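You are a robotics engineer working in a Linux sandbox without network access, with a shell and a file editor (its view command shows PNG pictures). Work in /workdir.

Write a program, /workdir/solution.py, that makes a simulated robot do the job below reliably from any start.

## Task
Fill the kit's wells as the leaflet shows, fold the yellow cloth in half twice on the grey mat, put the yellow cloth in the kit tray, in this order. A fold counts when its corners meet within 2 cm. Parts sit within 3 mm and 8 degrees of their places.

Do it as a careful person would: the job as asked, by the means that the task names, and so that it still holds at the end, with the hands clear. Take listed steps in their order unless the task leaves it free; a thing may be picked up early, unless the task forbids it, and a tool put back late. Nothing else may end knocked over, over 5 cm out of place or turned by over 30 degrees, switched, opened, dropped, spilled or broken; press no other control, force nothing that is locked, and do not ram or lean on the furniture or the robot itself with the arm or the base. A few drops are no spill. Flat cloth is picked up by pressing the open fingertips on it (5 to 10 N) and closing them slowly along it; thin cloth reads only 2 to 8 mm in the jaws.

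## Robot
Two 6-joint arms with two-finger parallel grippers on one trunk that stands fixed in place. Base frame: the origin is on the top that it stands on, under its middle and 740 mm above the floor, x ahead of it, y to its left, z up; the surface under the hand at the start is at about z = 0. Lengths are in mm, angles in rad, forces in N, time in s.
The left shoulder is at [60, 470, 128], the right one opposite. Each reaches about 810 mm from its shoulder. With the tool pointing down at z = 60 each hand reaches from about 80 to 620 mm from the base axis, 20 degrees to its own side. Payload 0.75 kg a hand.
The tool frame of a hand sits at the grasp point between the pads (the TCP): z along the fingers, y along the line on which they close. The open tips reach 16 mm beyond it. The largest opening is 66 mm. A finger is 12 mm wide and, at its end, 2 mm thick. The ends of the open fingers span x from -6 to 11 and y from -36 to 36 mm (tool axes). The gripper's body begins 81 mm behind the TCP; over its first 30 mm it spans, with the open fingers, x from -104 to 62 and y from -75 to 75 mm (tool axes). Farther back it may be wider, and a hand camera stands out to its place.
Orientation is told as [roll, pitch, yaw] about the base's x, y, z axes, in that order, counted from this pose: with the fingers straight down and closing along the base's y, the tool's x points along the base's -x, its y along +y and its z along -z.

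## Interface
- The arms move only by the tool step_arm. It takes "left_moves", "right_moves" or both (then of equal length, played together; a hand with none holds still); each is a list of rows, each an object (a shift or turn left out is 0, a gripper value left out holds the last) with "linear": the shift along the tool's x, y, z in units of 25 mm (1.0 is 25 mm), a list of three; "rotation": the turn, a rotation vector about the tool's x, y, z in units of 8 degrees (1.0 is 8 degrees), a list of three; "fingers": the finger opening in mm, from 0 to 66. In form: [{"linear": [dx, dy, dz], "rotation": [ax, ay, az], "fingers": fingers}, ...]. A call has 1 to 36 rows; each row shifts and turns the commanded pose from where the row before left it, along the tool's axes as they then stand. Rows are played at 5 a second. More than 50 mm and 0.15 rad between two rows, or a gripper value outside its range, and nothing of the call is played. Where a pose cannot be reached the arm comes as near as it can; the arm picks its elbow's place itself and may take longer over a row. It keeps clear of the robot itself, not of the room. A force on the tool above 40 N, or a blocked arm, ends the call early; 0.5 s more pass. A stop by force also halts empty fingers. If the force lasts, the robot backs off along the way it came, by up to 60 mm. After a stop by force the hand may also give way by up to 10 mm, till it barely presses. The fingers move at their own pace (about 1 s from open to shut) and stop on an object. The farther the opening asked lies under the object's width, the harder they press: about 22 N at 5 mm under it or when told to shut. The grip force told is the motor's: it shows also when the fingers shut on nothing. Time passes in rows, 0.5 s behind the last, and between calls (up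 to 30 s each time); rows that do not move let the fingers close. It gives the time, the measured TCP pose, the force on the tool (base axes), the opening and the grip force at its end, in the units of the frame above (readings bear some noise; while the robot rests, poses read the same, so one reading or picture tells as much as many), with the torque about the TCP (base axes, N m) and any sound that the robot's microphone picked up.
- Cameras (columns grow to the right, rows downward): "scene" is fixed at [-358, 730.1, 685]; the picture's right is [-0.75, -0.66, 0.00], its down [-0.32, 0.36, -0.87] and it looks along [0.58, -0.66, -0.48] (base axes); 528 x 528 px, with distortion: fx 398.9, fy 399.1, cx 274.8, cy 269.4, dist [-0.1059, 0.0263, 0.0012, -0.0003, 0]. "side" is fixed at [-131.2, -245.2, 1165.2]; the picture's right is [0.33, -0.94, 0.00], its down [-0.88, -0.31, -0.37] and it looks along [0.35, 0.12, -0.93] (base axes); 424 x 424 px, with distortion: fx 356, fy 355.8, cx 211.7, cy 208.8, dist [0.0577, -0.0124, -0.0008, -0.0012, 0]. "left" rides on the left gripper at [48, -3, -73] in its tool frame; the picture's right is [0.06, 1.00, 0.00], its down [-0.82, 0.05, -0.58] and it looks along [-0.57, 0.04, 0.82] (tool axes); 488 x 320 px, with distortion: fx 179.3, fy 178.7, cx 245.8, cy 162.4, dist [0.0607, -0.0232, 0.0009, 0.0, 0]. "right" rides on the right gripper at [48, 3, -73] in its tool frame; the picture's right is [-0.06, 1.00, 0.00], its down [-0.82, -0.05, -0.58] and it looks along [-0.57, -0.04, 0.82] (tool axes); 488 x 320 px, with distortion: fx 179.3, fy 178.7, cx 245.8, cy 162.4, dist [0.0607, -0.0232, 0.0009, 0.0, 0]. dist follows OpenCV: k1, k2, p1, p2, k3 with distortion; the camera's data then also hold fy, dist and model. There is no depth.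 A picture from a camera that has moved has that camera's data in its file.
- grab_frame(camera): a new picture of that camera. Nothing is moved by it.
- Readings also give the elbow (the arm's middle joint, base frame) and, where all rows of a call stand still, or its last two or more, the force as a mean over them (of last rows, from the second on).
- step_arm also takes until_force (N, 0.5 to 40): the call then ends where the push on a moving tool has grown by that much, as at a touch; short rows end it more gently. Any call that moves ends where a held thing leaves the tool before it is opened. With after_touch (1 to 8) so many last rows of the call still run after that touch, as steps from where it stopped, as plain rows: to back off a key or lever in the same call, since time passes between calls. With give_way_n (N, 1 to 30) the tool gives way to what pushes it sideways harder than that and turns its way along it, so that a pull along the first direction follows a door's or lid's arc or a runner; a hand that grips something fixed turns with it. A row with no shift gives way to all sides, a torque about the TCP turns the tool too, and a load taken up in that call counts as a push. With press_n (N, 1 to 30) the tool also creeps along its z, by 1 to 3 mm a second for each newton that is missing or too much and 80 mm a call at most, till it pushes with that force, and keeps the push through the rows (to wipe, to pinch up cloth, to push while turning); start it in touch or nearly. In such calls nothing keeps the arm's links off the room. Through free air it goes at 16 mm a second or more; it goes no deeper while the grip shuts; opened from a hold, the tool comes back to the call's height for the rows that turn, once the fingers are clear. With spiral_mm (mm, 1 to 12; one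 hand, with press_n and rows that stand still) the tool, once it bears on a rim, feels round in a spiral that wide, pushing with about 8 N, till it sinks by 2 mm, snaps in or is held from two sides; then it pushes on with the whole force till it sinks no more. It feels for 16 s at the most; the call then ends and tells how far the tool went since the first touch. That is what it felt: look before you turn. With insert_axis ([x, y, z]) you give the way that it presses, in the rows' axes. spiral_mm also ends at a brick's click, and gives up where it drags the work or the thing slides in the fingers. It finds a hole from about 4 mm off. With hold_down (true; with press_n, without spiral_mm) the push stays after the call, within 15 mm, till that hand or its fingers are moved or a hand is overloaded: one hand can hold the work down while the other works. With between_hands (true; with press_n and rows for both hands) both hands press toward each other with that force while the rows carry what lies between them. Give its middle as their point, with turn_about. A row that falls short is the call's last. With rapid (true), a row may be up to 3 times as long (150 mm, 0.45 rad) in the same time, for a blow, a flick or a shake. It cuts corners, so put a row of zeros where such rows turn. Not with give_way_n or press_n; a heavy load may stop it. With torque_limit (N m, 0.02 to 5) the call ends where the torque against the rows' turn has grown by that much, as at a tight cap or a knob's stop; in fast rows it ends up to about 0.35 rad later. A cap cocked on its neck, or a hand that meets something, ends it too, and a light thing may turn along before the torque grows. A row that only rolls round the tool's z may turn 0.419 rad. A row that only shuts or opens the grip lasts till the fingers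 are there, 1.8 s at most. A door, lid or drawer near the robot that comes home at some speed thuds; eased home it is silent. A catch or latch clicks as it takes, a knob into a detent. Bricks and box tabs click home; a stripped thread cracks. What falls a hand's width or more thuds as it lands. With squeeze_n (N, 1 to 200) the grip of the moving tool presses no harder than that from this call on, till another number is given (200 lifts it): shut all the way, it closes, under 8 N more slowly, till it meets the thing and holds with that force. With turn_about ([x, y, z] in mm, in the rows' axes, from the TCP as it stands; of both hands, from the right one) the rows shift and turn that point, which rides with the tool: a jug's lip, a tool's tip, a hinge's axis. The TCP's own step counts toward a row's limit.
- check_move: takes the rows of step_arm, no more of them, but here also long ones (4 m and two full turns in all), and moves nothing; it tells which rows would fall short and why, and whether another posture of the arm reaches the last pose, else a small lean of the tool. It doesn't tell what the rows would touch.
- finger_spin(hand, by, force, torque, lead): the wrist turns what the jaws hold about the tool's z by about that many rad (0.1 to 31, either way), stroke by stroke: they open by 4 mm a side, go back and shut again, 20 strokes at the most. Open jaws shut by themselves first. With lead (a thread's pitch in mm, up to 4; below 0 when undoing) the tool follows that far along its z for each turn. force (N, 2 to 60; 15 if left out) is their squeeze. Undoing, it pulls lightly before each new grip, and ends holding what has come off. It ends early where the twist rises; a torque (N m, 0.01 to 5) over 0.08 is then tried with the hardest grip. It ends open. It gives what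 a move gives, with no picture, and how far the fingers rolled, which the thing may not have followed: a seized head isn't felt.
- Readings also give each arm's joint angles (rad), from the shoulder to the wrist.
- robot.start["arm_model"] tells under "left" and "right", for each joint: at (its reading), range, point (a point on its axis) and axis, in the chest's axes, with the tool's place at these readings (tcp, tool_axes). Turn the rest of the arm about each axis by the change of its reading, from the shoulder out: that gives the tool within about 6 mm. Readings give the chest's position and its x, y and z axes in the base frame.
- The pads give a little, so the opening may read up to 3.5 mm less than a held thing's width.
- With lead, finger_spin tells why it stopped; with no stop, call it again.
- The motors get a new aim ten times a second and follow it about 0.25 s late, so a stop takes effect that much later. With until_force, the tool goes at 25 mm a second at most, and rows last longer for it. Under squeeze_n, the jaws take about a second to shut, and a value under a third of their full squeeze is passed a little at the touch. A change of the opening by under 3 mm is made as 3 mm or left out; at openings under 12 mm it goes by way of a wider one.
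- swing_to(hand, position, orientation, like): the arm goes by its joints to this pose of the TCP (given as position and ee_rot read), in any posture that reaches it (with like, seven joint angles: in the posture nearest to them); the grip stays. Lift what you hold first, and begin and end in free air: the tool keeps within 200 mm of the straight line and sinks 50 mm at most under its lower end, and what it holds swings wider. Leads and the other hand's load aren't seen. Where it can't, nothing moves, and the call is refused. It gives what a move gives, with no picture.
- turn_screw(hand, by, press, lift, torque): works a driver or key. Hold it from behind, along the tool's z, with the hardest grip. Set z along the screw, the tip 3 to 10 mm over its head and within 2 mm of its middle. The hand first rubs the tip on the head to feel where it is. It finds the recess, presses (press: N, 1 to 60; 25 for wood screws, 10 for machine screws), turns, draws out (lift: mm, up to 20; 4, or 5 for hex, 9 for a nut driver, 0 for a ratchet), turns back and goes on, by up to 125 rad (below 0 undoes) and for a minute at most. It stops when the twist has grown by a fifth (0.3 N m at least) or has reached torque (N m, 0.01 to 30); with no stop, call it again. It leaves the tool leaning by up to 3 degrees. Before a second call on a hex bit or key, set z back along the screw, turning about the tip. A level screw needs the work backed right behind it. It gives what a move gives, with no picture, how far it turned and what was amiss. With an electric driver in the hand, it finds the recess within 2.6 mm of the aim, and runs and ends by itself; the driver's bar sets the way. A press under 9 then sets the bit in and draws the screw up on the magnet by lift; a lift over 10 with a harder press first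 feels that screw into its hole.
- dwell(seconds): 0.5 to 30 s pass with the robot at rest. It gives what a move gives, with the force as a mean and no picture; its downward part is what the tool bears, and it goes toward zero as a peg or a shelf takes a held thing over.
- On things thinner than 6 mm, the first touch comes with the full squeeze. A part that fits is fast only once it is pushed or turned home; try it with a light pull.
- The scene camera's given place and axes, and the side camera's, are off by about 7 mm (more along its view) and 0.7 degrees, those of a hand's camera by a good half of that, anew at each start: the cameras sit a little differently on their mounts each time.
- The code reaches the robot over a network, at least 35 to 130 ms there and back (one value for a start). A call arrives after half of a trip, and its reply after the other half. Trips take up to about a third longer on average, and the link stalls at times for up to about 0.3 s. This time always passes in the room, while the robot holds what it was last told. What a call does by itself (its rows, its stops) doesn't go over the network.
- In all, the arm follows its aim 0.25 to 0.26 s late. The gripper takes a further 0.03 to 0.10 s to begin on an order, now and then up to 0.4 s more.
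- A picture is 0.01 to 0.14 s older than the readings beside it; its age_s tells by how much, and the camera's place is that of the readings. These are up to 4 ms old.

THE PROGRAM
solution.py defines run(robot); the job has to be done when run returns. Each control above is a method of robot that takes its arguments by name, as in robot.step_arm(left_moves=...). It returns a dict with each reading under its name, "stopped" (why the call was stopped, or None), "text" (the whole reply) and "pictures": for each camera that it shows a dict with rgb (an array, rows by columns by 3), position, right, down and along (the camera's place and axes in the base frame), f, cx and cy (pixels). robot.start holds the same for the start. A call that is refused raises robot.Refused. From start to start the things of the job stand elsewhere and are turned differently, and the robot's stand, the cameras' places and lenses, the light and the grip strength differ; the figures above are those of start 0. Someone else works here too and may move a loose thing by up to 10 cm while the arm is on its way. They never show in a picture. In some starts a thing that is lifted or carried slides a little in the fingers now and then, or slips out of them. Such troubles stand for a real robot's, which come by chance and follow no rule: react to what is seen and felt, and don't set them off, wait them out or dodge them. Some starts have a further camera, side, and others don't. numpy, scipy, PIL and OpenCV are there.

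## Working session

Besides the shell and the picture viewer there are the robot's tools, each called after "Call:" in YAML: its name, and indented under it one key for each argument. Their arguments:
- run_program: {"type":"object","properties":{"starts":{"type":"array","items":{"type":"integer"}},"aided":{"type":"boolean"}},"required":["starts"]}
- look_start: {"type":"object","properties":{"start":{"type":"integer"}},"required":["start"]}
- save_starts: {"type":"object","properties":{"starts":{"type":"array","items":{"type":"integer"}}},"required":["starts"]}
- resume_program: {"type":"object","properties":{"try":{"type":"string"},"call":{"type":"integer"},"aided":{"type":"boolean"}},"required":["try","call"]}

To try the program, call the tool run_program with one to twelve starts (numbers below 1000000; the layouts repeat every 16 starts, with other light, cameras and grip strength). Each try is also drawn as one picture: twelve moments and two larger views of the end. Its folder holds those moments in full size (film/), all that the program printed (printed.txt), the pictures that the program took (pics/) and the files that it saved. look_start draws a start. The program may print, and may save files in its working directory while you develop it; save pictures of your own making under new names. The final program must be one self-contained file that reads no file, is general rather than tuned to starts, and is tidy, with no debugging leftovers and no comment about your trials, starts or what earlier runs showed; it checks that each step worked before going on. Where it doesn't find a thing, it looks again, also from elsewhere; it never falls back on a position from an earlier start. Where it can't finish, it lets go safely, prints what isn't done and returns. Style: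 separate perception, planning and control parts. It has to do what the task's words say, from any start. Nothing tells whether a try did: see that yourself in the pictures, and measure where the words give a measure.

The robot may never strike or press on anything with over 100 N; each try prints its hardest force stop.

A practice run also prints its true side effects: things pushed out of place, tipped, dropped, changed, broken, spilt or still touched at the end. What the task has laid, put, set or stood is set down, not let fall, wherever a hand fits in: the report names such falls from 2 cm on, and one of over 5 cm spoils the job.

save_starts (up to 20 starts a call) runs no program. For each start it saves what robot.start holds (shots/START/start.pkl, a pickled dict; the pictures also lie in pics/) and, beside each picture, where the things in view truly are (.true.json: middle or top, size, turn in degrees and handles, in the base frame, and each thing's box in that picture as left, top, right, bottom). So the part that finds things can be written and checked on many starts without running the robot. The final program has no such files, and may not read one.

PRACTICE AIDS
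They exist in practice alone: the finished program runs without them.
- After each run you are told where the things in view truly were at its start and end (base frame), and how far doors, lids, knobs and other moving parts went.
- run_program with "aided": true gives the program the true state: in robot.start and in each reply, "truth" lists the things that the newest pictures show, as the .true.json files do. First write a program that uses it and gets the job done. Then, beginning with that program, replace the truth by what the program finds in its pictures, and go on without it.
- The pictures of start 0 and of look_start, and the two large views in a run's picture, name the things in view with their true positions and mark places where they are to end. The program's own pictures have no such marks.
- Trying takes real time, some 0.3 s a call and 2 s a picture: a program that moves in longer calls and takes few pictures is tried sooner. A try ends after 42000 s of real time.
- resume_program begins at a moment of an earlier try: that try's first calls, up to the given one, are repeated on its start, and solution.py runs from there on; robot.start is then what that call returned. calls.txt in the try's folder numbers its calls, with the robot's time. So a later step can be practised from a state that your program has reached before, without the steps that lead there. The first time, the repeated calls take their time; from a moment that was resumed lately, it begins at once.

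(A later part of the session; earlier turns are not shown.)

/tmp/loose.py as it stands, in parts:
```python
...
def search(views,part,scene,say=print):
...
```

View /tmp/s.png

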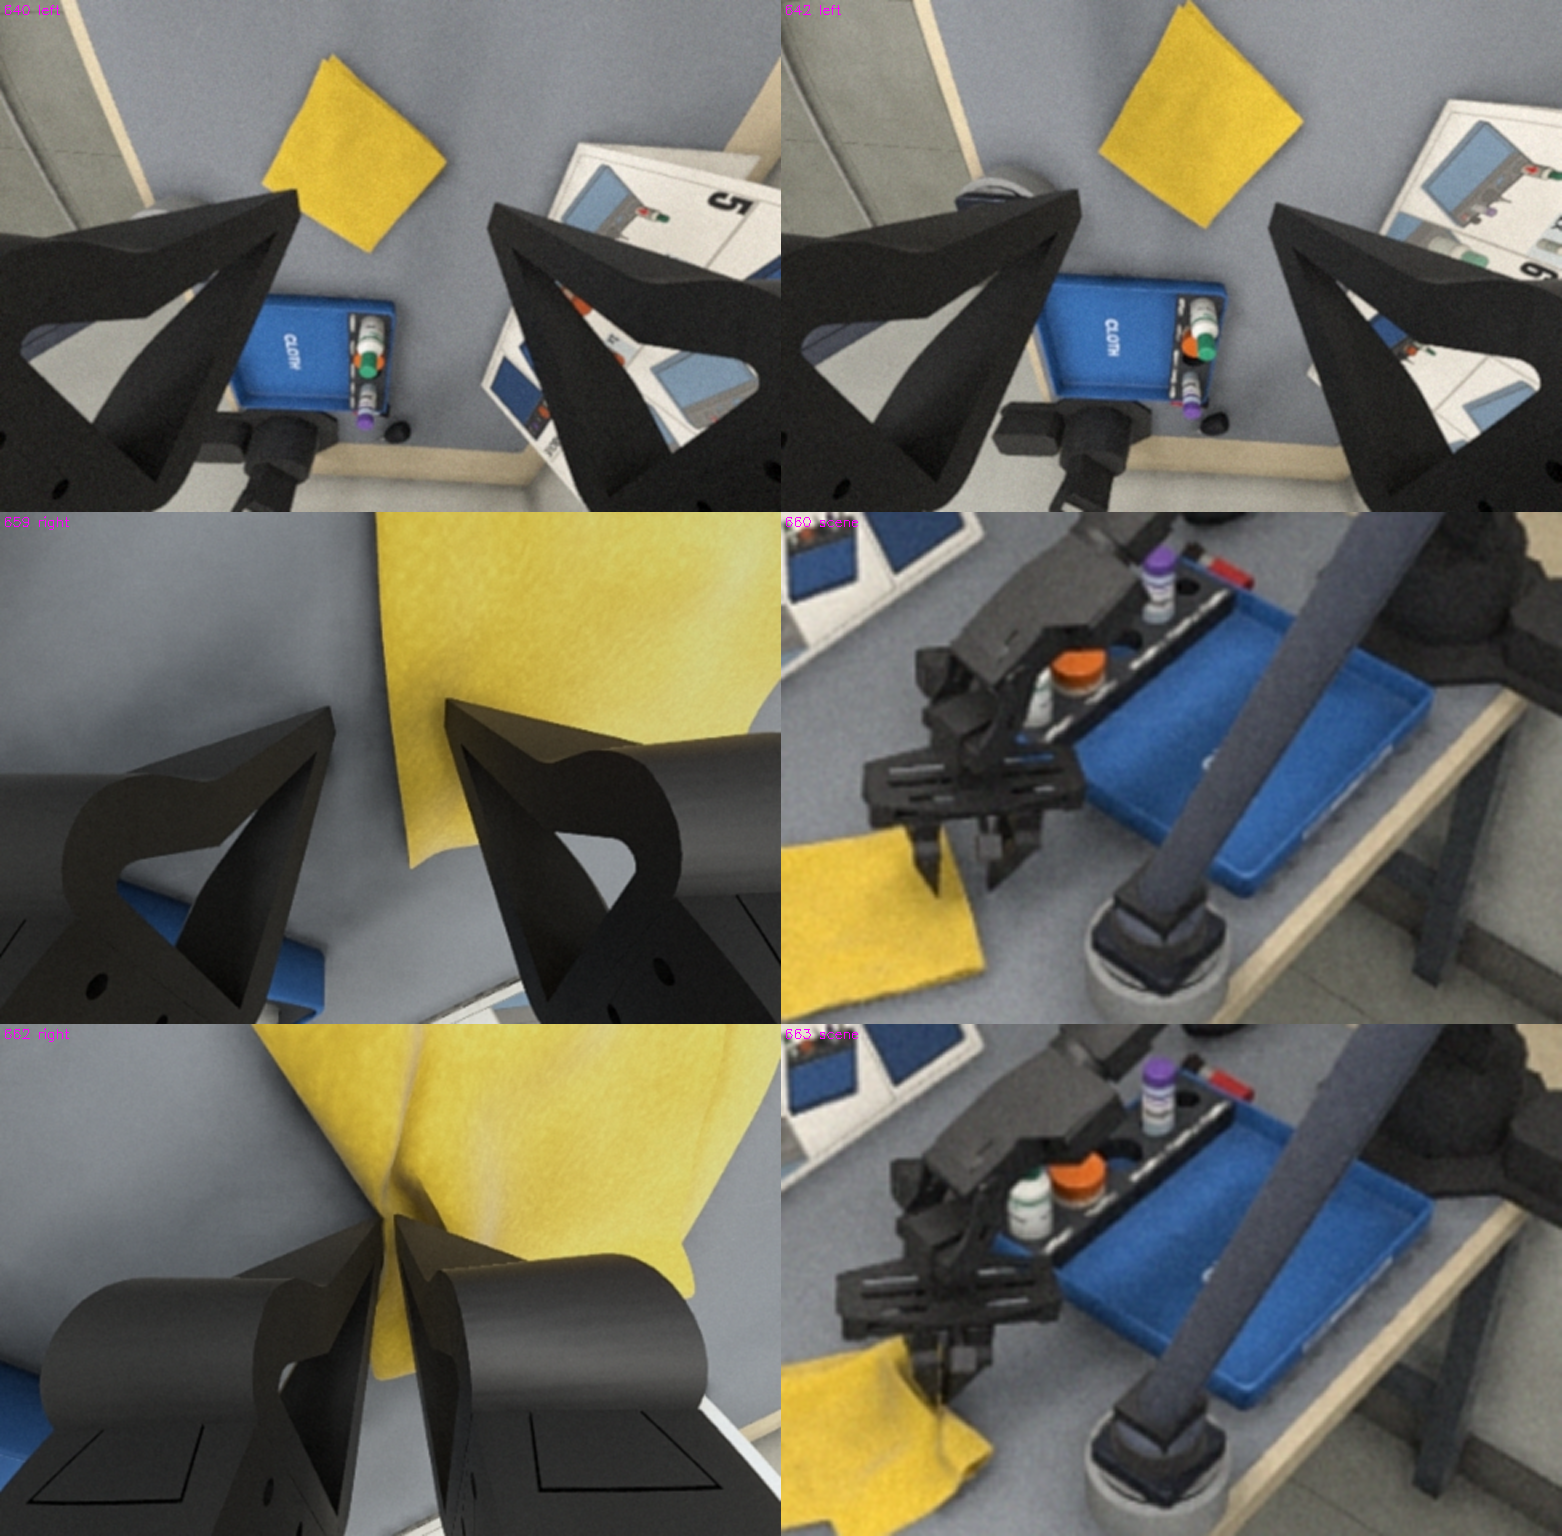

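```bash
cd /workdir; grep -E "RESULT|HINDERED|STOP|LOOK|MOVE|pinch" runs/059_start238/log.txt | sed -E 's/\] LOOK ([a-z ]+) [0-9]+ \[\[.*\]\] (\[[^]]*\])/] LOOK \1 \2/' | cut -c1-200 | awk '/MOVE first fold/{f=1} f{print}'; cat src/45_find_cloth.py
```

```text
[295 487s] MOVE first fold -39 {'right': (array([208.9,  37.4,   0.1]), array([   0.,    0., -100.]), array([   0.,    0., -100.])), 'left': (array([207. , 288. ,   0.1]), array([   0.,    0., -100.])
[308 515s] pinched r 9N gap 3.6 l 7N gap 3.2
[324 542s] RESULT first fold pairs [6, 10, 292, 295, 297, 301] C [[-124, -153, 9], [-123, -147, 1], [-132, 148, 1], [-134, 144, 5]] 10.0 | seen 48 [144, 149, 290, 302] 3.5 4.6 ok
[324 542s] MOVE second fold -90 {'left': (array([158.2, 148.1,   0.1]), array([   0.,    0., -100.]), array([   0.,    0., -100.])), 'right': (array([251.1,  81.2,   2.4]), array([-38.,  27., -88.]), 
[339 569s] pinched r 7N gap 3.8
[342 581s] pinched l 2N gap 4.9 r -1N gap 3.2
[344 581s] second fold pinch [[117, -87, 9], [112, -87, 1], [-117, -89, 1], [-114, -91, 5]] [[-1, -57, 15], [0, 56, 23]] [4.9, 3.2] 35.0
[360 610s] RESULT second fold pairs [7, 9, 11, 13, 14, 17] C [[-105, -85, 1], [-114, -84, 3], [-115, -91, 4], [-103, -97, 6]] 25.0 | seen 26 [146, 150, 156, 160] 4.0 7.9 not
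[360 610s] MOVE peel -5 {'left': (array([216.5, 128.3,   9.6]), array([   0.,    0., -100.]), array([   0.,    0., -100.]))}
[383 652s] pinched l 4N gap 2.1
[385 652s] peel pinch [[186, 195, 1], [193, 200, 3], [189, 206, 4], [187, 198, 9]] [[216, 128, 5]] [2.1] 24.0
[399 671s] LOOK peel [20, 117, 155, 160, 272, 277] 0.44 39.0 | seen 42 [143, 152, 242, 292] 22.0 12.2 not
[399 671s] MOVE shift -2 {'left': (array([245.4, 236.9,   0.1]), array([   0.,    0., -100.]), array([   0.,    0., -100.]))}
[415 692s] LOOK shift [14, 19, 278, 283, 292, 296] 0.51 20.0 | seen 48 [140, 149, 295, 305] 3.4 9.4 ok
[415 692s] MOVE spread near -54 {'right': (array([190.3,  40.1,   5.6]), array([   0.,    0., -100.]), array([ -0., -12., -99.])), 'left': (array([219.5, 290.1,   5.6]), array([   0.,    0., -100.]), 
[430 723s] pinched r 3N gap 2.5 l 3N gap 4.2
[432 733s] HINDERED a hand has caught more than the top layer
[441 746s] LOOK none [11, 18, 281, 287, 290, 297] 0.5 18.0 | seen 47 [138, 148, 294, 300] 4.1 7.8 not
[441 746s] MOVE spread near -56 {'right': (array([199.3,  58.3,   5.6]), array([   0.,    0., -100.]), array([  0.,  12., -99.])), 'left': (array([222.9, 277.4,   5.6]), array([   0.,    0., -100.]), 
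[454 778s] pinched r 2N gap 2.1 l 0N gap 2.5
[456 778s] spread near pinch [[180, 33, 5], [178, 36, 1], [200, 315, 8], [201, 315, 10]] [[223, 277, 7], [200, 60, 6]] [2.5, 2.1] 27.0
[471 809s] LOOK spread near [262, 276, 284, 287, 389, 396] 0.9 24.0 | seen 86 [259, 270, 290, 293] 4.4 23.5 not
[471 809s] MOVE slide away -2 {'left': (array([308. , 206.1,   0.7]), array([ 12.,   0., -99.]), array([ 12.,   0., -99.]))}
[487 831s] LOOK slide away [284, 285, 288, 288, 403, 407] 0.98 13.0 | seen 94 [290, 291, 291, 295] 1.4 6.8 ok
[487 831s] MOVE first fold -46 {'right': (array([238.3,  85.1,   1.3]), array([  1.,  24., -97.]), array([   0.,    0., -100.])), 'left': (array([247.7, 335.5,   0.1]), array([   0.,    0., -100.]), a
[499 858s] pinched r 9N gap 3.0 l 12N gap 4.4
[514 883s] RESULT first fold pairs [10, 21, 280, 283, 294, 297] C [[-114, -155, 8], [-101, -140, 1], [-125, 142, 2], [-135, 138, 1]] 13.0 | seen 48 [146, 148, 294, 300] 1.7 3.7 ok
[514 883s] MOVE second fold -92 {'left': (array([159.9, 140.7,   0.1]), array([   0.,    0., -100.]), array([   0.,    0., -100.])), 'right': (array([256.3,  78.3,   2.4]), array([-39.,  25., -88.]), 
[527 912s] pinched r 13N gap 6.5
[532 921s] pinched l -1N gap 4.4 r -3N gap 3.4
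[534 921s] second fold pinch [[117, -82, 7], [103, -69, 1], [-114, -84, 2], [-110, -91, 1]] [[1, -57, 14], [1, 56, 19]] [4.4, 3.4] 37.0
[550 948s] RESULT second fold pairs [7, 9, 16, 20, 21, 21] C [[-95, -96, 4], [-95, -75, 6], [-109, -90, 8], [-103, -95, 7]] 23.0 | seen 25 [150, 152, 152, 152] 2.3 4.3 ok
[552 949s] MOVE stow -17 {'right': (array([156.8,  36.1,   4.2]), array([  9.,  15., -98.]), array([   0.,    0., -100.]))}
[569 970s] pinched r 4N gap 4.2
[571 970s] stow pinch [[-122, -69, 3], [-120, -49, 6], [-135, -60, 8], [-129, -66, 7]] [[0, 0, 5]] [4.2] 20.0
[586 989s] RESULT stow pairs [5, 9, 13, 18, 19, 22] C [[-131, -64, 9], [-122, -44, 11], [-137, -54, 14], [-135, -58, 13]] 22.0 | seen 25 [146, 149, 149, 152] 1.8 3.9 ok


# ======================================================================================
# Perception: the cloth
# ======================================================================================

# The forms that the cloth takes in turn, and for each the least and the greatest lengths of its sides, its greatest skew in
# degrees and the greatest stray of its outline.
SHEET, STRIP, PACKET = range(3)
FORMS = {SHEET: (286, 312, 4, 10.5), STRIP: ([138, 138, 280, 280], [156, 156, 312, 312], 5, 14), PACKET: (134, 164, 4.5, 5)}


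@dataclass(eq=False)
class Corner:
    """A corner of the cloth's outline: its tip, the way into it, how much it looks like one of the cloth's own, and its place on the outline."""
    tip: np.ndarray
    inward: np.ndarray
    merit: float
    place: int


class Outline:
    """The outline of the cloth within a square round a spot, each place as the views from most nearly above show it."""

    def __init__(self, views, scene, spot, half, cell, height=1.5):
        self.origin, count = at_height(spot, height) - [half, half, 0], int(2 * half / cell)
        axis = (np.arange(count) + 0.5) * cell - 0.5
        points = self.origin + np.stack(np.meshgrid(axis, axis, [0]), -1)[:, :, 0]
        values, weights = [], []
        for view in views:
            pixels, sight = view.project(points).astype(np.float32), points - view.pose.p
            values.append(cv2.remap(view.yellowness, pixels, None, cv2.INTER_LINEAR))
            weights.append(view.lookup(view.hidden, pixels)[1] * (300 * sight[..., 2] / norm(sight) ** 2) ** 16)
        best = np.max(weights, 0)
        value = np.average(values, 0, np.array(weights) + 1e-30)
        value[(best == 0) | (abs(scene.leaflet.inverse()(points)) < LEAFLET_HALF + 9 * Z).all(-1)] = 0
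        size = (int(count * cell),) * 2
        self.unseen = cv2.copyMakeBorder(cv2.resize(np.uint8(best == 0), size)[1:-1, 1:-1], 1, 1, 1, 1, cv2.BORDER_CONSTANT, value=1)
        sheen = (value > 0.18) & (abs(scene.mat.inverse()(points)) < MAT_HALF + [-8, -8, 99]).all(-1)
        value = np.maximum(value, 0.6 * cv2.erode(np.uint8(sheen), np.ones((3, 3)), iterations=int(4 / cell)))
        mask = np.uint8(cv2.resize(value.astype(np.float32), size, interpolation=cv2.INTER_CUBIC) > 0.45)
        contours = cv2.findContours(mask, cv2.RETR_EXTERNAL, cv2.CHAIN_APPROX_NONE)[0]
        contour = max(contours, key=cv2.contourArea, default=np.zeros((1, 1, 2), np.int32))
        self.area = cv2.contourArea(contour)
        self.mask = cv2.drawContours(np.zeros_like(mask), [contour], 0, 1, -1)
        self.centre = self.origin * [1, 1, 0] + np.r_[np.argwhere(self.mask).mean(0)[::-1], 0]
        self.points = self.origin * [1, 1, 0] + self.evened(contour[::-1, 0])
        self.sure = self.at(cv2.dilate(self.unseen, np.ones((7, 7))), self.points) == 0

    @staticmethod
    def evened(contour):
        """Points 1 mm apart on a closed line of cells."""
        line = gaussian_filter1d(contour.astype(float), 1, axis=0, mode="wrap")
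        line = np.r_[line, line[:1]]
        run = np.r_[0, np.cumsum(norm(np.diff(line, axis=0)))]
        steps = np.arange(0, max(run[-1], 1))
        return np.c_[np.interp(steps, run, line[:, 0]), np.interp(steps, run, line[:, 1]), 0 * steps]

    def at(self, image, points):
        cells = np.clip(np.rint(points - self.origin).astype(int), 0, len(image) - 1)
        return image[cells[..., 1], cells[..., 0]]

    def along(self, place, steps):
        return self.points[(place + np.asarray(steps)) % len(self.points)]

    def corners(self):
        """The outline's outward corners, anticlockwise: the sharp ones, and those whose tip is tucked in."""
        places, found = np.arange(len(self.points)), []
        for step, corner_at in ((12, self.sharp_corner), (40, self.blunt_corner)):
            ahead, behind = (unit(self.along(places, sign * step) - self.points) for sign in (1, -1))
            opening = np.arctan2(np.cross(ahead, behind)[:, 2], (ahead * behind).sum(1)) % (2 * np.pi)
            sharpest = (opening == minimum_filter1d(opening, 7 + 2 * step, mode="wrap")) & (opening < 150 * DEG)
            found += map(corner_at, np.flatnonzero(sharpest & minimum_filter1d(self.sure, 31, mode="wrap")))
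        kept = []
        for corner in sorted(found, key=lambda corner: -corner.merit):
            if all(norm(self.points[corner.place] - self.points[other.place]) > 28 for other in kept):
                kept.append(corner)
        return sorted(kept, key=lambda corner: corner.place)

    def outer_corners(self):
        """Four different corners that lie far out along the diagonals, anticlockwise from the near right one; the cloth's own go first."""
        ways = heading((np.arange(4) - 1.5) * np.pi / 2)
        corners = self.corners() + [self.sharp_corner(place) for place in (self.points @ ways.T).argmax(0)]
        tips = np.array([corner.tip for corner in corners])
        merits = tips @ ways.T + [[50 * corner.merit] for corner in corners]
        fours = itertools.product(*np.argsort(-merits, 0)[:5].T)
        return [corners[index] for index in max(fours, key=lambda four: merits[four, range(4)].sum() - 1e3 * (pdist(tips[list(four)]) < 30).sum())]

    def arms_at(self, place, first, last):
        """The outline's two stretches on either side of a place: their middles and ways, the angle between them and how crooked they are."""
        arms = np.array([self.along(place, sign * np.arange(first, last)) for sign in (1, -1)])
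        half = (last - first) // 2
        middles, ways = arms.mean(1), unit(arms[:, half:].mean(1) - arms[:, :half].mean(1))
        angle = np.arctan2(np.cross(*ways)[2], ways[0] @ ways[1]) % (2 * np.pi)
        return middles, ways, angle, abs(np.cross(arms - middles[:, None], ways[:, None])[..., 2]).mean()

    def sharp_corner(self, place):
        middles, ways, angle, crooked = self.arms_at(place, 4, 27)
        blunt = abs(np.cross(self.points[place] - middles, ways)[:, 2]).mean()
        merit = np.exp(-((angle - 88 * DEG) / (30 * DEG)) ** 2 - (crooked / 0.8) ** 2 - (blunt / 3.5) ** 2)
        return Corner(self.points[place], unit(ways.sum(0)), merit, place)

    def blunt_corner(self, place):
        middles, ways, angle, crooked = self.arms_at(place, 30, 90)
        if abs(angle - 88 * DEG) > 45 * DEG:
            return self.sharp_corner(place)
        tip = middles[0] + ways[0] * np.cross(middles[1] - middles[0], ways[1])[2] / np.sin(angle)
        merit = 0.6 * np.exp(-((angle - 85 * DEG) / (30 * DEG)) ** 2 - (crooked / 2) ** 2 - (norm(self.points - tip).min() / 25) ** 2)
        return Corner(tip, unit(ways.sum(0)), merit, place) if merit > 0.1 else self.sharp_corner(place)

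    def edge(self, first, second):
        """The outline from one corner on to another."""
        return np.r_[[first.tip], self.along(first.place, np.arange(30, (second.place - first.place) % len(self.points) - 29)), [second.tip]]

    def foothold(self, tip, inner, gap):
        """The place nearest to a corner at which both fingertips, open by gap along inner, stand on the cloth; None if there is none."""
        axes = np.array([inner, np.cross(Z, inner)])
        steps = grid(np.arange(10, 75, 1.5), np.arange(-54, 55, 1.5))
        feet = np.r_[[(-gap / 2 - 7, 0)], grid([-gap / 2, gap / 2], [-13, 13])] @ axes
        steps = steps[self.at(self.mask, tip + steps[:, None] @ axes + feet).all(1)]
        return tip + steps[(abs(steps) @ [2.5, 1]).argmin()] @ axes if len(steps) else None

    def side_line(self, start, end):
        """The straight line, in homogeneous form, that fits the outline between two of its corners."""
        x, y, _ = placed(*start[:2], bearing(end - start)).inverse()(self.points).T
        near = self.points[(abs(y) < 25) & (x > 15) & (x < norm(end - start) - 15)]
        along_x, along_y, x, y = cv2.fitLine(np.float32(np.r_[near, [start, end]][:, :2]), cv2.DIST_HUBER, 0, 0.01, 0.001).ravel().astype(float)
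        return np.cross([x, y, 1], [along_x, along_y, 0])

    def quad(self, way):
        """The points in which the lines of the four sides meet, anticlockwise, the first side running most nearly in this way."""
        turn = cv2.minAreaRect(self.points[:, :2].astype(np.float32))[2] * DEG
        tips = self.points[(self.points @ heading(turn + (np.arange(4) + 0.5) * np.pi / 2).T).argmax(0)]
        lines = np.array([self.side_line(*ends) for ends in zip(tips, np.roll(tips, -1, 0))])
        meets = np.cross(np.roll(lines, 1, 0), lines)
        tips = np.nan_to_num(meets / (meets[:, 2:] + 1e-9)) * [1, 1, 0]
        return np.roll(tips, -(unit(np.roll(tips, -1, 0) - tips) @ way).argmax(), 0)

    def long_way(self, toward):
        """The way in which the quad's longer sides run, the one of the two that leads more toward another."""
        tips = self.quad(X)
        along = unit(max(tips[[1, 2]].sum(0) - tips[[0, 3]].sum(0), tips[[2, 3]].sum(0) - tips[[0, 1]].sum(0), key=norm))
        return along * np.sign(along @ toward)

    def shape(self):
        """The lengths of the quad's sides from the shortest up, how far its corners are from square, and how far the outline strays from it."""
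        tips = self.quad(X)
        sides = np.roll(tips, -1, 0) - tips
        beyond = np.cross(self.points[:, None] - tips, unit(sides))[..., 2]
        return np.sort(norm(sides)), np.arcsin(abs((unit(sides) * np.roll(unit(sides), 1, 0)).sum(1)).max()), abs(beyond.max(1)).max()

    def has_form(self, form, slack=0.0):
        """Whether the outline is that of the cloth lying in this form, to within some slack."""
        sides, skew, stray = self.shape()
        least, most, most_skew, most_stray = FORMS[form]
        return (sides > np.subtract(least, slack)).all() and (sides < most).all() and skew < (most_skew + slack / 4) * DEG and stray < most_stray + slack

    def lies_in_bay(self, tray):
        x, y, _ = tray.inverse()(self.points).T
        return -TRAY_RIM[0] < x.min() and x.max() < FOAM_FRONT + 8 and abs(y).max() < TRAY_RIM[1]

    def has_moved(self, view):
        """Whether a view shows bare table well inside the outline."""
        inside = np.argwhere(cv2.erode(self.mask, np.ones((21, 21)))[::4, ::4])[:, ::-1] * 4
        values, seen = view.lookup(view.yellowness, view.project(self.origin + np.c_[inside, np.zeros(len(inside))]))
        LOG("bare", seen.sum(), (values[seen] < 0.12).sum())
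        return (values[seen] < 0.12).sum() > 25 + 0.03 * seen.sum()
```

```bash
cd /workdir; cat > /tmp/st.py <<'E'
import re,glob,sys
rows=[]
for f in sorted(glob.glob('/workdir/runs/0[345]*_start*/log.txt')):
    run=f.split('/')[-2]
    if int(run[:3])<38: continue
    prev=None
    for l in open(f):
        if ' LOOK ' in l or 'RESULT' in l:
            if 'RESULT first fold' in l and prev and 'LOOK' in prev:
                p=eval(re.search(r'pairs (\[.*?\])',l).group(1)); seen=prev.split('| seen')[1].strip() if '| seen' in prev else ''
                tr=re.findall(r'\]\] (\[.*?\]) ([\d.]+)',prev)
                rows.append((p[1],p[0],run,tr[0] if tr else '',seen,l.split('| seen')[1].strip()))
            prev=l
rows.sort(reverse=True)
print(len(rows)); 
for r in rows[:22]: print(*r)
import collections
print(collections.Counter(r[0] for r in rows))
E
python3 /tmp/st.py
```

```text
110
60 30 041_start172 ('[290, 292, 294, 299, 413, 417]', '1.0') 96 [292, 293, 296, 296] 1.3 2.8 ok 52 [141, 163, 307, 310] 6.5 14.6 not
46 20 038_start131 ('[281, 291, 293, 298, 409, 414]', '0.98') 94 [283, 293, 294, 297] 2.6 4.0 not 48 [144, 148, 296, 302] 2.6 19.4 not
44 6 041_start169 ('[276, 283, 293, 299, 397, 416]', '1.0') 95 [291, 294, 295, 296] 1.4 12.1 not 49 [147, 147, 296, 298] 1.2 3.3 ok
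21 10 059_start238 ('[284, 285, 288, 288, 403, 407]', '0.98') 94 [290, 291, 291, 295] 1.4 6.8 ok 48 [146, 148, 294, 300] 1.7 3.7 ok
18 11 041_start167 ('[285, 291, 295, 296, 412, 413]', '1.0') 95 [290, 291, 295, 297] 0.9 5.3 ok 49 [146, 147, 294, 306] 3.4 8.6 ok
18 5 039_start143 ('[283, 284, 293, 297, 407, 412]', '1.0') 95 [288, 291, 295, 297] 1.7 3.5 ok 48 [146, 148, 296, 296] 0.5 4.2 ok
17 6 042_start181 ('[290, 290, 293, 297, 408, 419]', '1.0') 96 [294, 294, 295, 295] 0.2 4.2 ok 49 [147, 149, 296, 299] 1.1 3.5 ok
15 8 043_start190 ('[282, 288, 293, 296, 406, 414]', '0.99') 96 [291, 294, 294, 299] 1.2 4.3 ok 49 [147, 150, 295, 302] 3.0 5.1 ok
15 6 040_start158 ('[288, 292, 294, 296, 413, 414]', '1.0') 96 [291, 294, 295, 296] 1.0 2.8 ok 49 [147, 148, 297, 298] 0.7 3.8 ok
14 6 040_start152 ('[288, 291, 293, 294, 409, 415]', '0.99') 95 [288, 292, 294, 297] 2.2 6.1 ok 49 [148, 149, 294, 299] 1.2 5.3 ok
14 4 042_start185 ('[287, 287, 294, 298, 412, 413]', '0.99') 95 [290, 292, 294, 295] 0.8 6.3 ok 49 [148, 149, 295, 298] 1.9 7.0 ok
13 10 038_start139 ('[282, 289, 292, 296, 405, 415]', '0.99') 95 [289, 290, 293, 296] 1.1 5.7 ok 49 [146, 148, 295, 301] 2.5 4.0 ok
13 8 039_start144 ('[291, 291, 293, 297, 413, 416]', '1.0') 96 [291, 293, 295, 296] 0.9 3.0 ok 49 [146, 147, 296, 301] 1.6 4.5 ok
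13 5 042_start180 ('[289, 289, 293, 293, 409, 414]', '0.98') 95 [289, 292, 293, 296] 0.9 3.9 ok 48 [144, 148, 295, 298] 1.1 6.2 ok
12 5 040_start158 ('[289, 292, 293, 296, 412, 415]', '1.0') 96 [290, 292, 294, 297] 1.0 3.3 ok 49 [147, 148, 293, 304] 2.4 5.4 ok
12 3 040_start159 ('[285, 288, 289, 293, 407, 410]', '0.98') 94 [289, 290, 292, 299] 1.2 9.1 ok 48 [148, 148, 289, 297] 2.2 7.6 ok
11 9 043_start192 ('[286, 291, 294, 296, 412, 414]', '0.98') 94 [286, 289, 293, 296] 0.6 6.6 ok 49 [147, 148, 297, 300] 1.6 4.1 ok
11 7 044_start206 ('[290, 292, 295, 297, 414, 416]', '0.98') 96 [291, 293, 294, 296] 0.7 3.0 ok 49 [146, 148, 292, 303] 2.4 4.8 ok
11 6 059_start233 ('[279, 287, 292, 294, 403, 411]', '0.98') 94 [288, 288, 292, 294] 2.8 4.0 ok 48 [147, 148, 292, 300] 2.1 4.7 ok
11 5 040_start160 ('[287, 293, 293, 296, 412, 414]', '0.98') 95 [289, 292, 294, 297] 1.1 3.2 ok 49 [147, 148, 297, 298] 1.5 4.5 ok
10 10 039_start142 ('[290, 291, 292, 297, 413, 414]', '0.98') 96 [289, 294, 295, 296] 1.0 2.7 ok 49 [145, 150, 293, 304] 3.1 5.7 ok
10 9 059_start236 ('[287, 290, 291, 296, 406, 417]', '0.98') 95 [288, 290, 294, 298] 2.5 5.0 ok 49 [147, 149, 290, 301] 2.9 4.2 ok
Counter({5: 17, 8: 16, 9: 13, 7: 12, 10: 9, 4: 8, 3: 6, 6: 5, 11: 4, 2: 4, 13: 3, 18: 2, 15: 2, 14: 2, 12: 2, 60: 1, 46: 1, 44: 1, 21: 1, 17: 1})
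```

```bash
cd /workdir; cat > /tmp/st2.py <<'E'
import re,glob,sys
import numpy as np
rows=[]
for f in sorted(glob.glob('/workdir/runs/0[345]*_start*/log.txt')):
    run=f.split('/')[-2]
    if int(run[:3])<39: continue
    z=None; first=None
    for l in open(f):
        if 'RESULT first fold' in l: first=eval(re.search(r'pairs (\[.*?\])',l).group(1))[:2]
        if '] second fold pinch' in l:
            m=re.search(r'\]\] (\[\[.*?\]\]) (\[.*?\]) ([\d.]+)',l); tips=eval(m.group(1)); z=(tips[0][2],tips[1][2],eval(m.group(2)))
        if 'RESULT second fold' in l and z:
            p=eval(re.search(r'pairs (\[.*?\])',l).group(1)); rows.append((run,first,z,p[-1],l.split('| seen')[1].strip())); z=None
for r in rows:
    if int(r[0][:3])>=42 and not 46<=int(r[0][:3])<=58: print(*r)
E
python3 /tmp/st2.py
```

```text
Traceback (most recent call last):
  File "/tmp/st2.py", line 11, in <module>
    m=re.search(r'\]\] (\[\[.*?\]\]) (\[.*?\]) ([\d.]+)',l); tips=eval(m.group(1)); z=(tips[0][2],tips[1][2],eval(m.group(2)))
                                                                       ^^^^^^^
AttributeError: 'NoneType' object has no attribute 'group'
```

```bash
cd /workdir; sed -i 's/; tips=eval(m.group(1)); z=(tips\[0\]\[2\],tips\[1\]\[2\],eval(m.group(2)))/\n            if m: tips=eval(m.group(1)); z=(tips[0][2],tips[1][2],eval(m.group(2)))/' /tmp/st2.py; python3 /tmp/st2.py; for r in 042 043 044; do f=$(ls runs/${r}_start*/prog_used.py | head -1); grep -n "^ARCH_DRAW\|^PACKET_WAY" $f; done
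```

```text
042_start175 [3, 10] (16, 18, [6.2, 4.8]) 10 25 [147, 148, 150, 152] 1.9 1.6 ok
042_start176 [4, 8] (11, 19, [4.5, 3.0]) 19 25 [147, 149, 151, 152] 1.2 2.9 ok
042_start177 [3, 5] (12, 14, [4.8, 3.7]) 20 25 [145, 150, 151, 155] 2.6 5.9 ok
042_start178 [2, 3] (14, 15, [4.5, 2.2]) 29 25 [145, 148, 151, 167] 6.7 9.1 not
042_start179 [6, 7] (11, 20, [10.5, 4.7]) 29 26 [144, 149, 158, 166] 7.5 12.7 not
042_start179 [5, 9] (15, 25, [5.5, 3.1]) 13 25 [148, 152, 152, 155] 3.5 3.7 ok
042_start180 [2, 8] (11, 16, [8.8, 3.2]) 95 29 [141, 144, 167, 182] 18.9 38.3 not
042_start180 [5, 13] (14, 14, [4.7, 3.4]) 24 25 [146, 151, 151, 155] 2.0 7.0 ok
042_start181 [6, 17] (13, 24, [5.3, 4.1]) 55 27 [145, 148, 170, 177] 11.2 17.2 not
042_start181 [6, 8] (15, 23, [4.1, 3.2]) 16 25 [148, 151, 153, 153] 1.9 3.2 ok
042_start182 [3, 5] (11, 15, [4.8, 4.4]) 21 26 [150, 151, 152, 158] 2.7 7.3 ok
042_start183 [5, 9] (11, 17, [5.0, 4.3]) 16 25 [146, 151, 152, 153] 2.4 4.0 ok
042_start184 [2, 2] (16, 24, [4.7, 4.2]) 7 25 [149, 150, 150, 153] 1.4 1.6 ok
042_start185 [4, 14] (12, 24, [5.3, 3.1]) 22 25 [146, 150, 151, 151] 3.3 3.0 ok
042_start186 [2, 2] (14, 16, [6.0, 4.8]) 7 25 [147, 150, 150, 153] 2.8 3.1 ok
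043_start187 [6, 9] (11, 19, [3.4, 1.8]) 12 25 [150, 151, 154, 154] 3.0 4.8 ok
043_start188 [5, 7] (12, 19, [4.0, 3.5]) 19 26 [145, 151, 152, 162] 3.4 7.8 ok
043_start189 [3, 6] (11, 18, [4.4, 4.8]) 14 25 [147, 150, 151, 154] 1.7 3.1 ok
043_start190 [8, 15] (12, 18, [4.4, 2.4]) 25 26 [142, 153, 159, 164] 7.2 12.9 not
043_start192 [9, 11] (14, 25, [4.8, 3.4]) 16 26 [144, 154, 157, 159] 5.0 7.8 not
043_start193 [7, 8] (14, 15, [3.9, 5.1]) 21 25 [147, 147, 151, 160] 3.7 6.0 ok
043_start194 [3, 5] (11, 20, [8.7, 4.2]) 119 31 [134, 142, 177, 210] 26.9 47.2 not
043_start195 [5, 8] (10, 16, [4.8, 2.3]) 15 25 [149, 149, 153, 153] 1.9 10.0 not
043_start196 [5, 9] (13, 20, [8.5, 4.5]) 133 30 [138, 142, 173, 195] 24.2 40.2 not
043_start197 [2, 5] (11, 21, [4.6, 4.2]) 16 25 [146, 150, 150, 154] 3.3 2.7 ok
043_start198 [5, 8] (11, 23, [4.8, 3.7]) 18 25 [148, 148, 152, 156] 1.2 3.6 ok
044_start199 [4, 7] (14, 17, [4.5, 4.8]) 19 26 [148, 153, 156, 163] 3.8 9.3 not
044_start200 [2, 4] (13, 18, [4.2, 5.2]) 52 27 [141, 145, 156, 190] 13.3 16.6 not
044_start201 [5, 10] (13, 17, [8.2, 4.4]) 132 30 [134, 144, 178, 202] 28.6 44.4 not
044_start203 [7, 7] (11, 16, [4.3, 4.3]) 46 26 [145, 146, 167, 170] 11.3 18.8 not
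044_start205 [4, 9] (16, 21, [4.2, 4.6]) 26 26 [149, 151, 152, 166] 4.1 8.6 not
044_start206 [7, 11] (12, 14, [3.9, 3.9]) 18 25 [148, 149, 151, 154] 1.9 6.5 ok
044_start207 [4, 9] (11, 17, [5.2, 4.4]) 36 26 [148, 149, 152, 166] 3.4 8.6 not
044_start208 [3, 9] (13, 16, [2.0, 2.0]) 203 32 [135, 149, 189, 265] 36.3 21.3 not
044_start209 [4, 5] (13, 20, [8.6, 1.8]) 39 26 [139, 151, 156, 181] 9.4 15.4 not
044_start210 [3, 4] (10, 15, [4.4, 3.9]) 16 25 [145, 148, 151, 154] 2.8 2.5 ok
059_start228 [7, 7] (16, 18, [4.7, 3.4]) 12 25 [149, 151, 152, 153] 2.4 3.2 ok
059_start229 [2, 4] (14, 20, [3.9, 3.0]) 39 26 [144, 152, 160, 163] 6.2 14.0 not
059_start230 [7, 8] (16, 20, [4.8, 4.4]) 13 26 [147, 152, 153, 159] 3.2 7.5 not
059_start230 [5, 7] (13, 21, [4.4, 3.3]) 15 25 [149, 151, 152, 153] 1.7 4.3 ok
059_start231 [4, 6] (15, 17, [4.7, 3.5]) 14 25 [150, 152, 152, 152] 1.8 3.7 ok
059_start232 [3, 7] (15, 15, [4.5, 3.2]) 18 25 [146, 151, 153, 154] 4.4 4.9 ok
059_start233 [4, 5] (15, 14, [9.0, 3.1]) 89 28 [139, 142, 167, 181] 18.2 35.0 not
059_start233 [6, 11] (11, 23, [4.3, 3.1]) 33 26 [145, 151, 156, 163] 4.4 12.6 not
059_start234 [6, 9] (17, 15, [4.9, 3.6]) 12 25 [147, 149, 152, 153] 2.5 3.0 ok
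059_start235 [5, 5] (16, 21, [5.0, 2.9]) 12 25 [147, 151, 152, 153] 1.6 3.9 ok
059_start236 [2, 3] (14, 20, [5.6, 5.0]) 10 25 [148, 153, 153, 154] 2.0 5.9 not
059_start236 [9, 10] (14, 15, [4.0, 3.3]) 14 25 [146, 150, 153, 153] 2.1 4.4 ok
059_start237 [2, 6] (18, 18, [4.2, 4.6]) 10 25 [145, 150, 151, 153] 3.3 4.8 ok
059_start238 [6, 10] (15, 23, [4.9, 3.2]) 17 26 [146, 150, 156, 160] 4.0 7.9 not
059_start238 [10, 21] (14, 19, [4.4, 3.4]) 21 25 [150, 152, 152, 152] 2.3 4.3 ok
059_start239 [6, 8] (16, 18, [3.8, 4.8]) 15 25 [147, 149, 151, 158] 2.1 4.0 ok
1392:ARCH_DRAW, ARCH_HEIGHTS = 45, {"right": 22, "left": 13}
1399:PACKET_WAY = [(-190, 155, -20), (-170, 129, -20), (-133, 116, 0), (-48, 25, 0), (-30, 11, 0), (0, 9, 0)]
1392:ARCH_DRAW, ARCH_HEIGHTS, ARCH_INSETS = 45, {"right": 22, "left": 13}, {"right": 14, "left": 18}
1399:PACKET_WAY = [(-190, 155, -20, 0), (-170, 129, -20, 0), (-133, 116, 0, 0), (-48, 25, 0, 38), (-26, 11, 0, 38), (0, 9, 0, 0)]
1392:ARCH_DRAW, ARCH_HEIGHTS, ARCH_INSETS = 45, {"right": 22, "left": 13}, {"right": 14, "left": 18}
1399:PACKET_WAY = [(-190, 155, -20), (-170, 129, -20), (-133, 116, 0), (-48, 25, 0), (-30, 11, 0), (0, 9, 0)]
```

```bash
cd /workdir; for s in 235 237; do echo == $s; grep -E "BENCH|again|SHORT|STOP|aim|gripped|HINDERED" runs/059_start$s/log.txt | cut -c1-330 | head -24; done; grep -l "meet the robot" runs/*/log.txt | tr '\n' ' '; sed -n 150,257p src/10_geometry.py
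```

```text
== 235
[30 56s] aim swab tube [-0.   0.2  0. ] [ 0.  0. -0.]
[32 58s] aim swab tube [-0.5 -0.2  0. ] [ 0.  0. -0.]
[36 62s] gripped 24.5 [ 3.1 -0.3  7.6]
[53 81s] BENCH in swab tube
[55 83s] aim air blower [-0.   0.6  0. ] [ 0.  0. -0.]
[57 85s] aim air blower [0.8 0.2 0. ] [0. 0. 0.]
[61 89s] gripped 33.8 [ 3.1 -0.6 10.2]
[66 96s] BENCH drop air blower rim [ 266.4 -229.9   42. ] 0 0
[66 96s] HINDERED air blower bench 54.9
[78 135s] again air blower (array([ 307.3, -235.1,   22.5]), 98, 0)
[81 159s] BENCH truth air blower {'centre': [356, -235, 16], 'tilt': 97}
[83 175s] aim air blower [1.2 0.1 0. ] [ 0.  -0.  -0.3]
[85 178s] aim air blower [ 2.6 -0.1  0. ] [-0.  0.  0.]
[88 181s] gripped 32.9 [4.  0.1 9.8]
[88 181s] BENCH set down [ 300.  -420.    22.5] 98 pitch 95
[94 194s] BENCH let go [ 299.6 -419.1   22.8] 98
[106 233s] again air blower (array([ 303.6, -419. ,   23. ]), 99, -130)
[109 260s] BENCH truth air blower {'centre': [274, -455, 16], 'tilt': 97}
[111 265s] aim air blower [0. 0. 0.] [0. 0. 0.]
[112 268s] SHORT ["row 7 (row 7: the arm would meet the robot's body; short by 8.0 mm and 0.0 rad)"]
[125 308s] again air blower (array([ 304. , -418.9,   22.6]), 98, -130)
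[128 330s] BENCH truth air blower {'centre': [274, -455, 16], 'tilt': 97}
[130 336s] aim air blower [0. 0. 0.] [0. 0. 0.]
[131 338s] SHORT ["row 6 (row 6: the arm would meet the robot's body; short by 5.0 mm and 0.0 rad)"]
== 237
[30 55s] aim swab tube [-0.6 -0.4  0. ] [0. 0. 0.]
[32 57s] aim swab tube [ 0.2 -0.2  0. ] [0. 0. 0.]
[36 61s] gripped 24.5 [ 2.5 -0.1  8.2]
[47 74s] BENCH in swab tube
[49 76s] aim air blower [ 2.3 -2.2  0. ] [ 0.  0. -0.]
[52 80s] aim air blower [ 0.6 -0.3  0. ] [ 0.  0. -0.]
[56 84s] gripped 33.8 [ 2.3 -1.5  9.7]
[60 93s] BENCH drop air blower table [ 367.4 -425.8   17.3] 50 -138
[60 93s] HINDERED air blower bench 55.0
[72 125s] again air blower (array([ 370.4, -465.8,   22.1]), 97, -109)
[75 137s] BENCH truth air blower {'centre': [355, -511, 16], 'tilt': 97}
[77 142s] aim air blower [0. 0. 0.] [0. 0. 0.]
[79 145s] aim air blower [ 2.  -1.8  0. ] [-0.  0. -0.]
[83 149s] gripped 33.5 [ 3.5  0.8 10.7]
[83 149s] BENCH set down [ 405. -455.    0.] 0 pitch 42
[86 156s] STOP stopped in row 18 (right hand): the held thing left the tool; the commanded pose is now the measured one
[87 157s] BENCH let go [ 399.7 -451.3   60.1] 12
[93 168s] again air blower None
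[101 186s] again air blower None
[123 284s] again air blower (array([ 337.2, -428.9,   22.6]), 98, 160)
[126 317s] BENCH truth air blower {'centre': [293, -412, 16], 'tilt': 97}
[128 323s] aim air blower [0. 0. 0.] [0. 0. 0.]
[130 326s] aim air blower [1.7 1.8 0. ] [0. 0. 1.]
[133 328s] gripped 34.1 [ 3.8  0.6 10.5]
runs/018_start43/log.txt runs/019_start43/log.txt runs/024_start50/log.txt runs/032_start66/log.txt runs/034_start90/log.txt runs/035_start106/log.txt runs/038_start134/log.txt runs/039_start147/log.txt runs/040_start154/log.txt runs/041_start166/log.txt runs/041_start167/log.txt runs/041_start170/log.txt runs/041_start172/log.txt runs/042_start182/log.txt runs/043_start198/log.txt runs/059_start230/log.txt runs/059_start232/log.txt runs/059_start235/log.txt runs/059_start237/log.txt         self.errors = np.zeros(len(self.ERROR_SPREAD))
        self.mount = None

    def elbow_and_wrist(self, q):
        outward = heading(q[0])
        upper, fore = q[1] + self.bend, q[1] + q[2]
        elbow = self.shoulder + self.upper * (np.sin(upper) * outward + np.cos(upper) * Z)
        return elbow, elbow + self.fore * (np.sin(fore) * outward + np.cos(fore) * Z)

    def read_pose(self, q):
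        """The tool pose that the robot tells at these joint angles."""
        R = (rotation(q[0] * Z) @ rotation((q[1] + q[2]) * Y)
             @ rotation(q[3] * Z) @ rotation(q[4] * Y) @ rotation(q[5] * Z))
        return Pose(self.elbow_and_wrist(q)[1] + self.hand * R[:, 2], R)

    def read_joints(self, pose):
        """Inverse of read_pose, elbow up and wrist bent down; the arm is stretched if too short."""
        wrist = pose.p - self.hand * pose.R[:, 2] - self.shoulder
        reach = norm(wrist)
        cosines = np.array([self.upper ** 2 + reach ** 2 - self.fore ** 2, self.fore ** 2 + reach ** 2 - self.upper ** 2])
        raised, lowered = np.arccos(np.clip(cosines / (2 * reach * np.array([self.upper, self.fore])), -1, 1))
        waist, slope = bearing(wrist), np.arccos(wrist[2] / reach)
        shoulder, fore = slope - raised - self.bend, slope + lowered
        W = (rotation(waist * Z) @ rotation(fore * Y)).T @ pose.R
        return np.array([waist, shoulder, fore - shoulder, np.arctan2(W[1, 2], W[0, 2]),
                         np.arccos(np.clip(W[2, 2], -1, 1)), np.arctan2(W[2, 1], -W[2, 0])])

    def levers(self, q):
        """How far the arm's weight hangs out from the shoulder and from the elbow, about 0 to 1."""
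        fore = np.sin(q[1] + q[2])
        return np.array([0.6 * np.sin(q[1] + self.bend) + 0.4 * fore, fore])

    def joint_errors(self, q, errors):
        return errors[:6] + np.r_[0, errors[6:8] * (self.levers(q) - [0.5, 0.9]), 0, 0, 0]

    def foot_error(self, errors):
        tilt = rotation([errors[11], errors[12], 0])
        return Pose(errors[8:11] + self.shoulder - tilt @ self.shoulder, tilt)

    def true_pose(self, q, errors=None):
        errors = self.errors if errors is None else errors
        return self.foot_error(errors) * self.read_pose(q + self.joint_errors(q, errors))

    def true_mount(self, errors=None):
        """The hand camera's pose in the tool frame."""
        return self.mount.nudged((self.errors if errors is None else errors)[13:])

    def joints(self, pose):
        """The joint readings at which the tool truly has this pose."""
        q = self.read_joints(self.foot_error(self.errors).inverse() * pose)
        return q - self.joint_errors(q, self.errors)

    def least_lean(self, waist):
        """How far the shoulder may turn back before the elbow comes near the wall."""
        return -self.bend - np.arcsin(min((self.shoulder[1] - self.ELBOW_LEAST_Y) / (self.upper * max(np.sin(waist), 1e-3)), 1))

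    def margin(self, q):
        """The least angle left to a joint's end, the wall, a stretched elbow or a straight wrist."""
        return min((q - self.limits[:, 0]).min(), (self.limits[:, 1] - q).min(), q[1] - self.least_lean(q[0]),
                   q[2] - self.bend - 0.2, q[4] - 0.2, 2.0 - abs(q[3]))

    def within_reach(self, q):
        least = [-9, self.least_lean(q[0]), self.bend + 0.1, -9, -9, -9]
        return np.clip(q, np.maximum(self.limits[:, 0] + 0.02, least), self.limits[:, 1] - 0.02)

    def surfaces(self, q, body):
        """Points on the forearm and those of body, given in the tool frame: where they truly are, and where the robot takes them to be."""
        elbow, wrist = self.elbow_and_wrist(q)
        side = np.cross(Z, heading(q[0]))
        under = unit(np.cross(wrist - elbow, side))
        forearm = np.linspace(elbow, wrist, 14)[:, None] + 35 * np.array([side, -side, under, -under])
        return np.array([np.r_[pose(body), forearm.reshape(-1, 3)] for pose in (self.true_pose(q), self.read_pose(q))])


# A finger's cross-sections in the tool frame: z, least x, greatest x, thickness beyond the opening.
FINGER_SECTIONS = [(16, -1, 9, 2), (-10, -10, 17, 12), (-40, -20, 34, 24), (-70, -20, 30, 24)]
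# A finger as the hand's camera sees it: two convex pieces, with y counted from the opening.
FINGER_PIECES = np.array([[(9.3, 0, 16.3), (-1, 0, 16.3), (9.3, 2, 16.3), (15, 11, -10), (17.5, 17, -27), (-25, 5, -60), (0, 30, -55)],
                          [(17, 14, -20), (17.5, 17, -27), (20, 30, -36), (17, 60, -40), (-20, 110, -58), (-25, 5, -60), (0, 5, -20)]])
TIP = np.array([4.0, 0.0, 16.0])
PAD = np.array([4.0, 0.0, 10.0])
FULL_GAP = 66.0

TRAY_RIM = np.array([133.4, 127.8, 30.4])
TRAY_FOOT = np.array([130.2, 126.1, 5.0])
TRAY_INSIDE = np.array([129.2, 123.5])
TRAY_FLOOR = 4.0
FOAM_FRONT, FOAM_TOP = 65.7, 28.5
WELLS_X = 100.5
MAT_HALF = np.array([310.0, 460.0, 0.0])
LEAFLET_HALF = np.array([96.5, 210.0, 0.0])
LEAFLET_HEIGHT = 265.0
CLOTH_SIDE = 300.0


def hand_points(gap):
    """Points on those faces of a hand that can meet something, in the tool frame."""
    sections = np.array(FINGER_SECTIONS[::-1], float)
    fingers = []
    for z in (16, 7, -2, -11, -21, -32, -44, -57):
        low, high, thick = (np.interp(z, sections[:, 0], column) for column in sections.T[1:])
        sides = gap / 2 + np.linspace(0, thick, 2 + int(thick / 13))
        fingers.append(grid(np.linspace(low, high, 2 + int((high - low) / 13)), np.r_[sides, -sides], [z]))
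    wrist = [48 * heading(np.arange(12) * np.pi / 6) + z * Z for z in (-125, -160, -195, -230)]
    return np.concatenate(fingers + wrist + [grid(np.linspace(-22, 28, 5), np.linspace(-78, 78, 13), [-72]),
                                             grid([40, 52, 64], [-18, -6, 6, 18], [-68]),
                                             grid(np.linspace(-112, -36, 7), np.linspace(-33, 33, 6), [-85]),
                                             grid([-112, 66], [-30, 0, 30], [-115, -145])])
```

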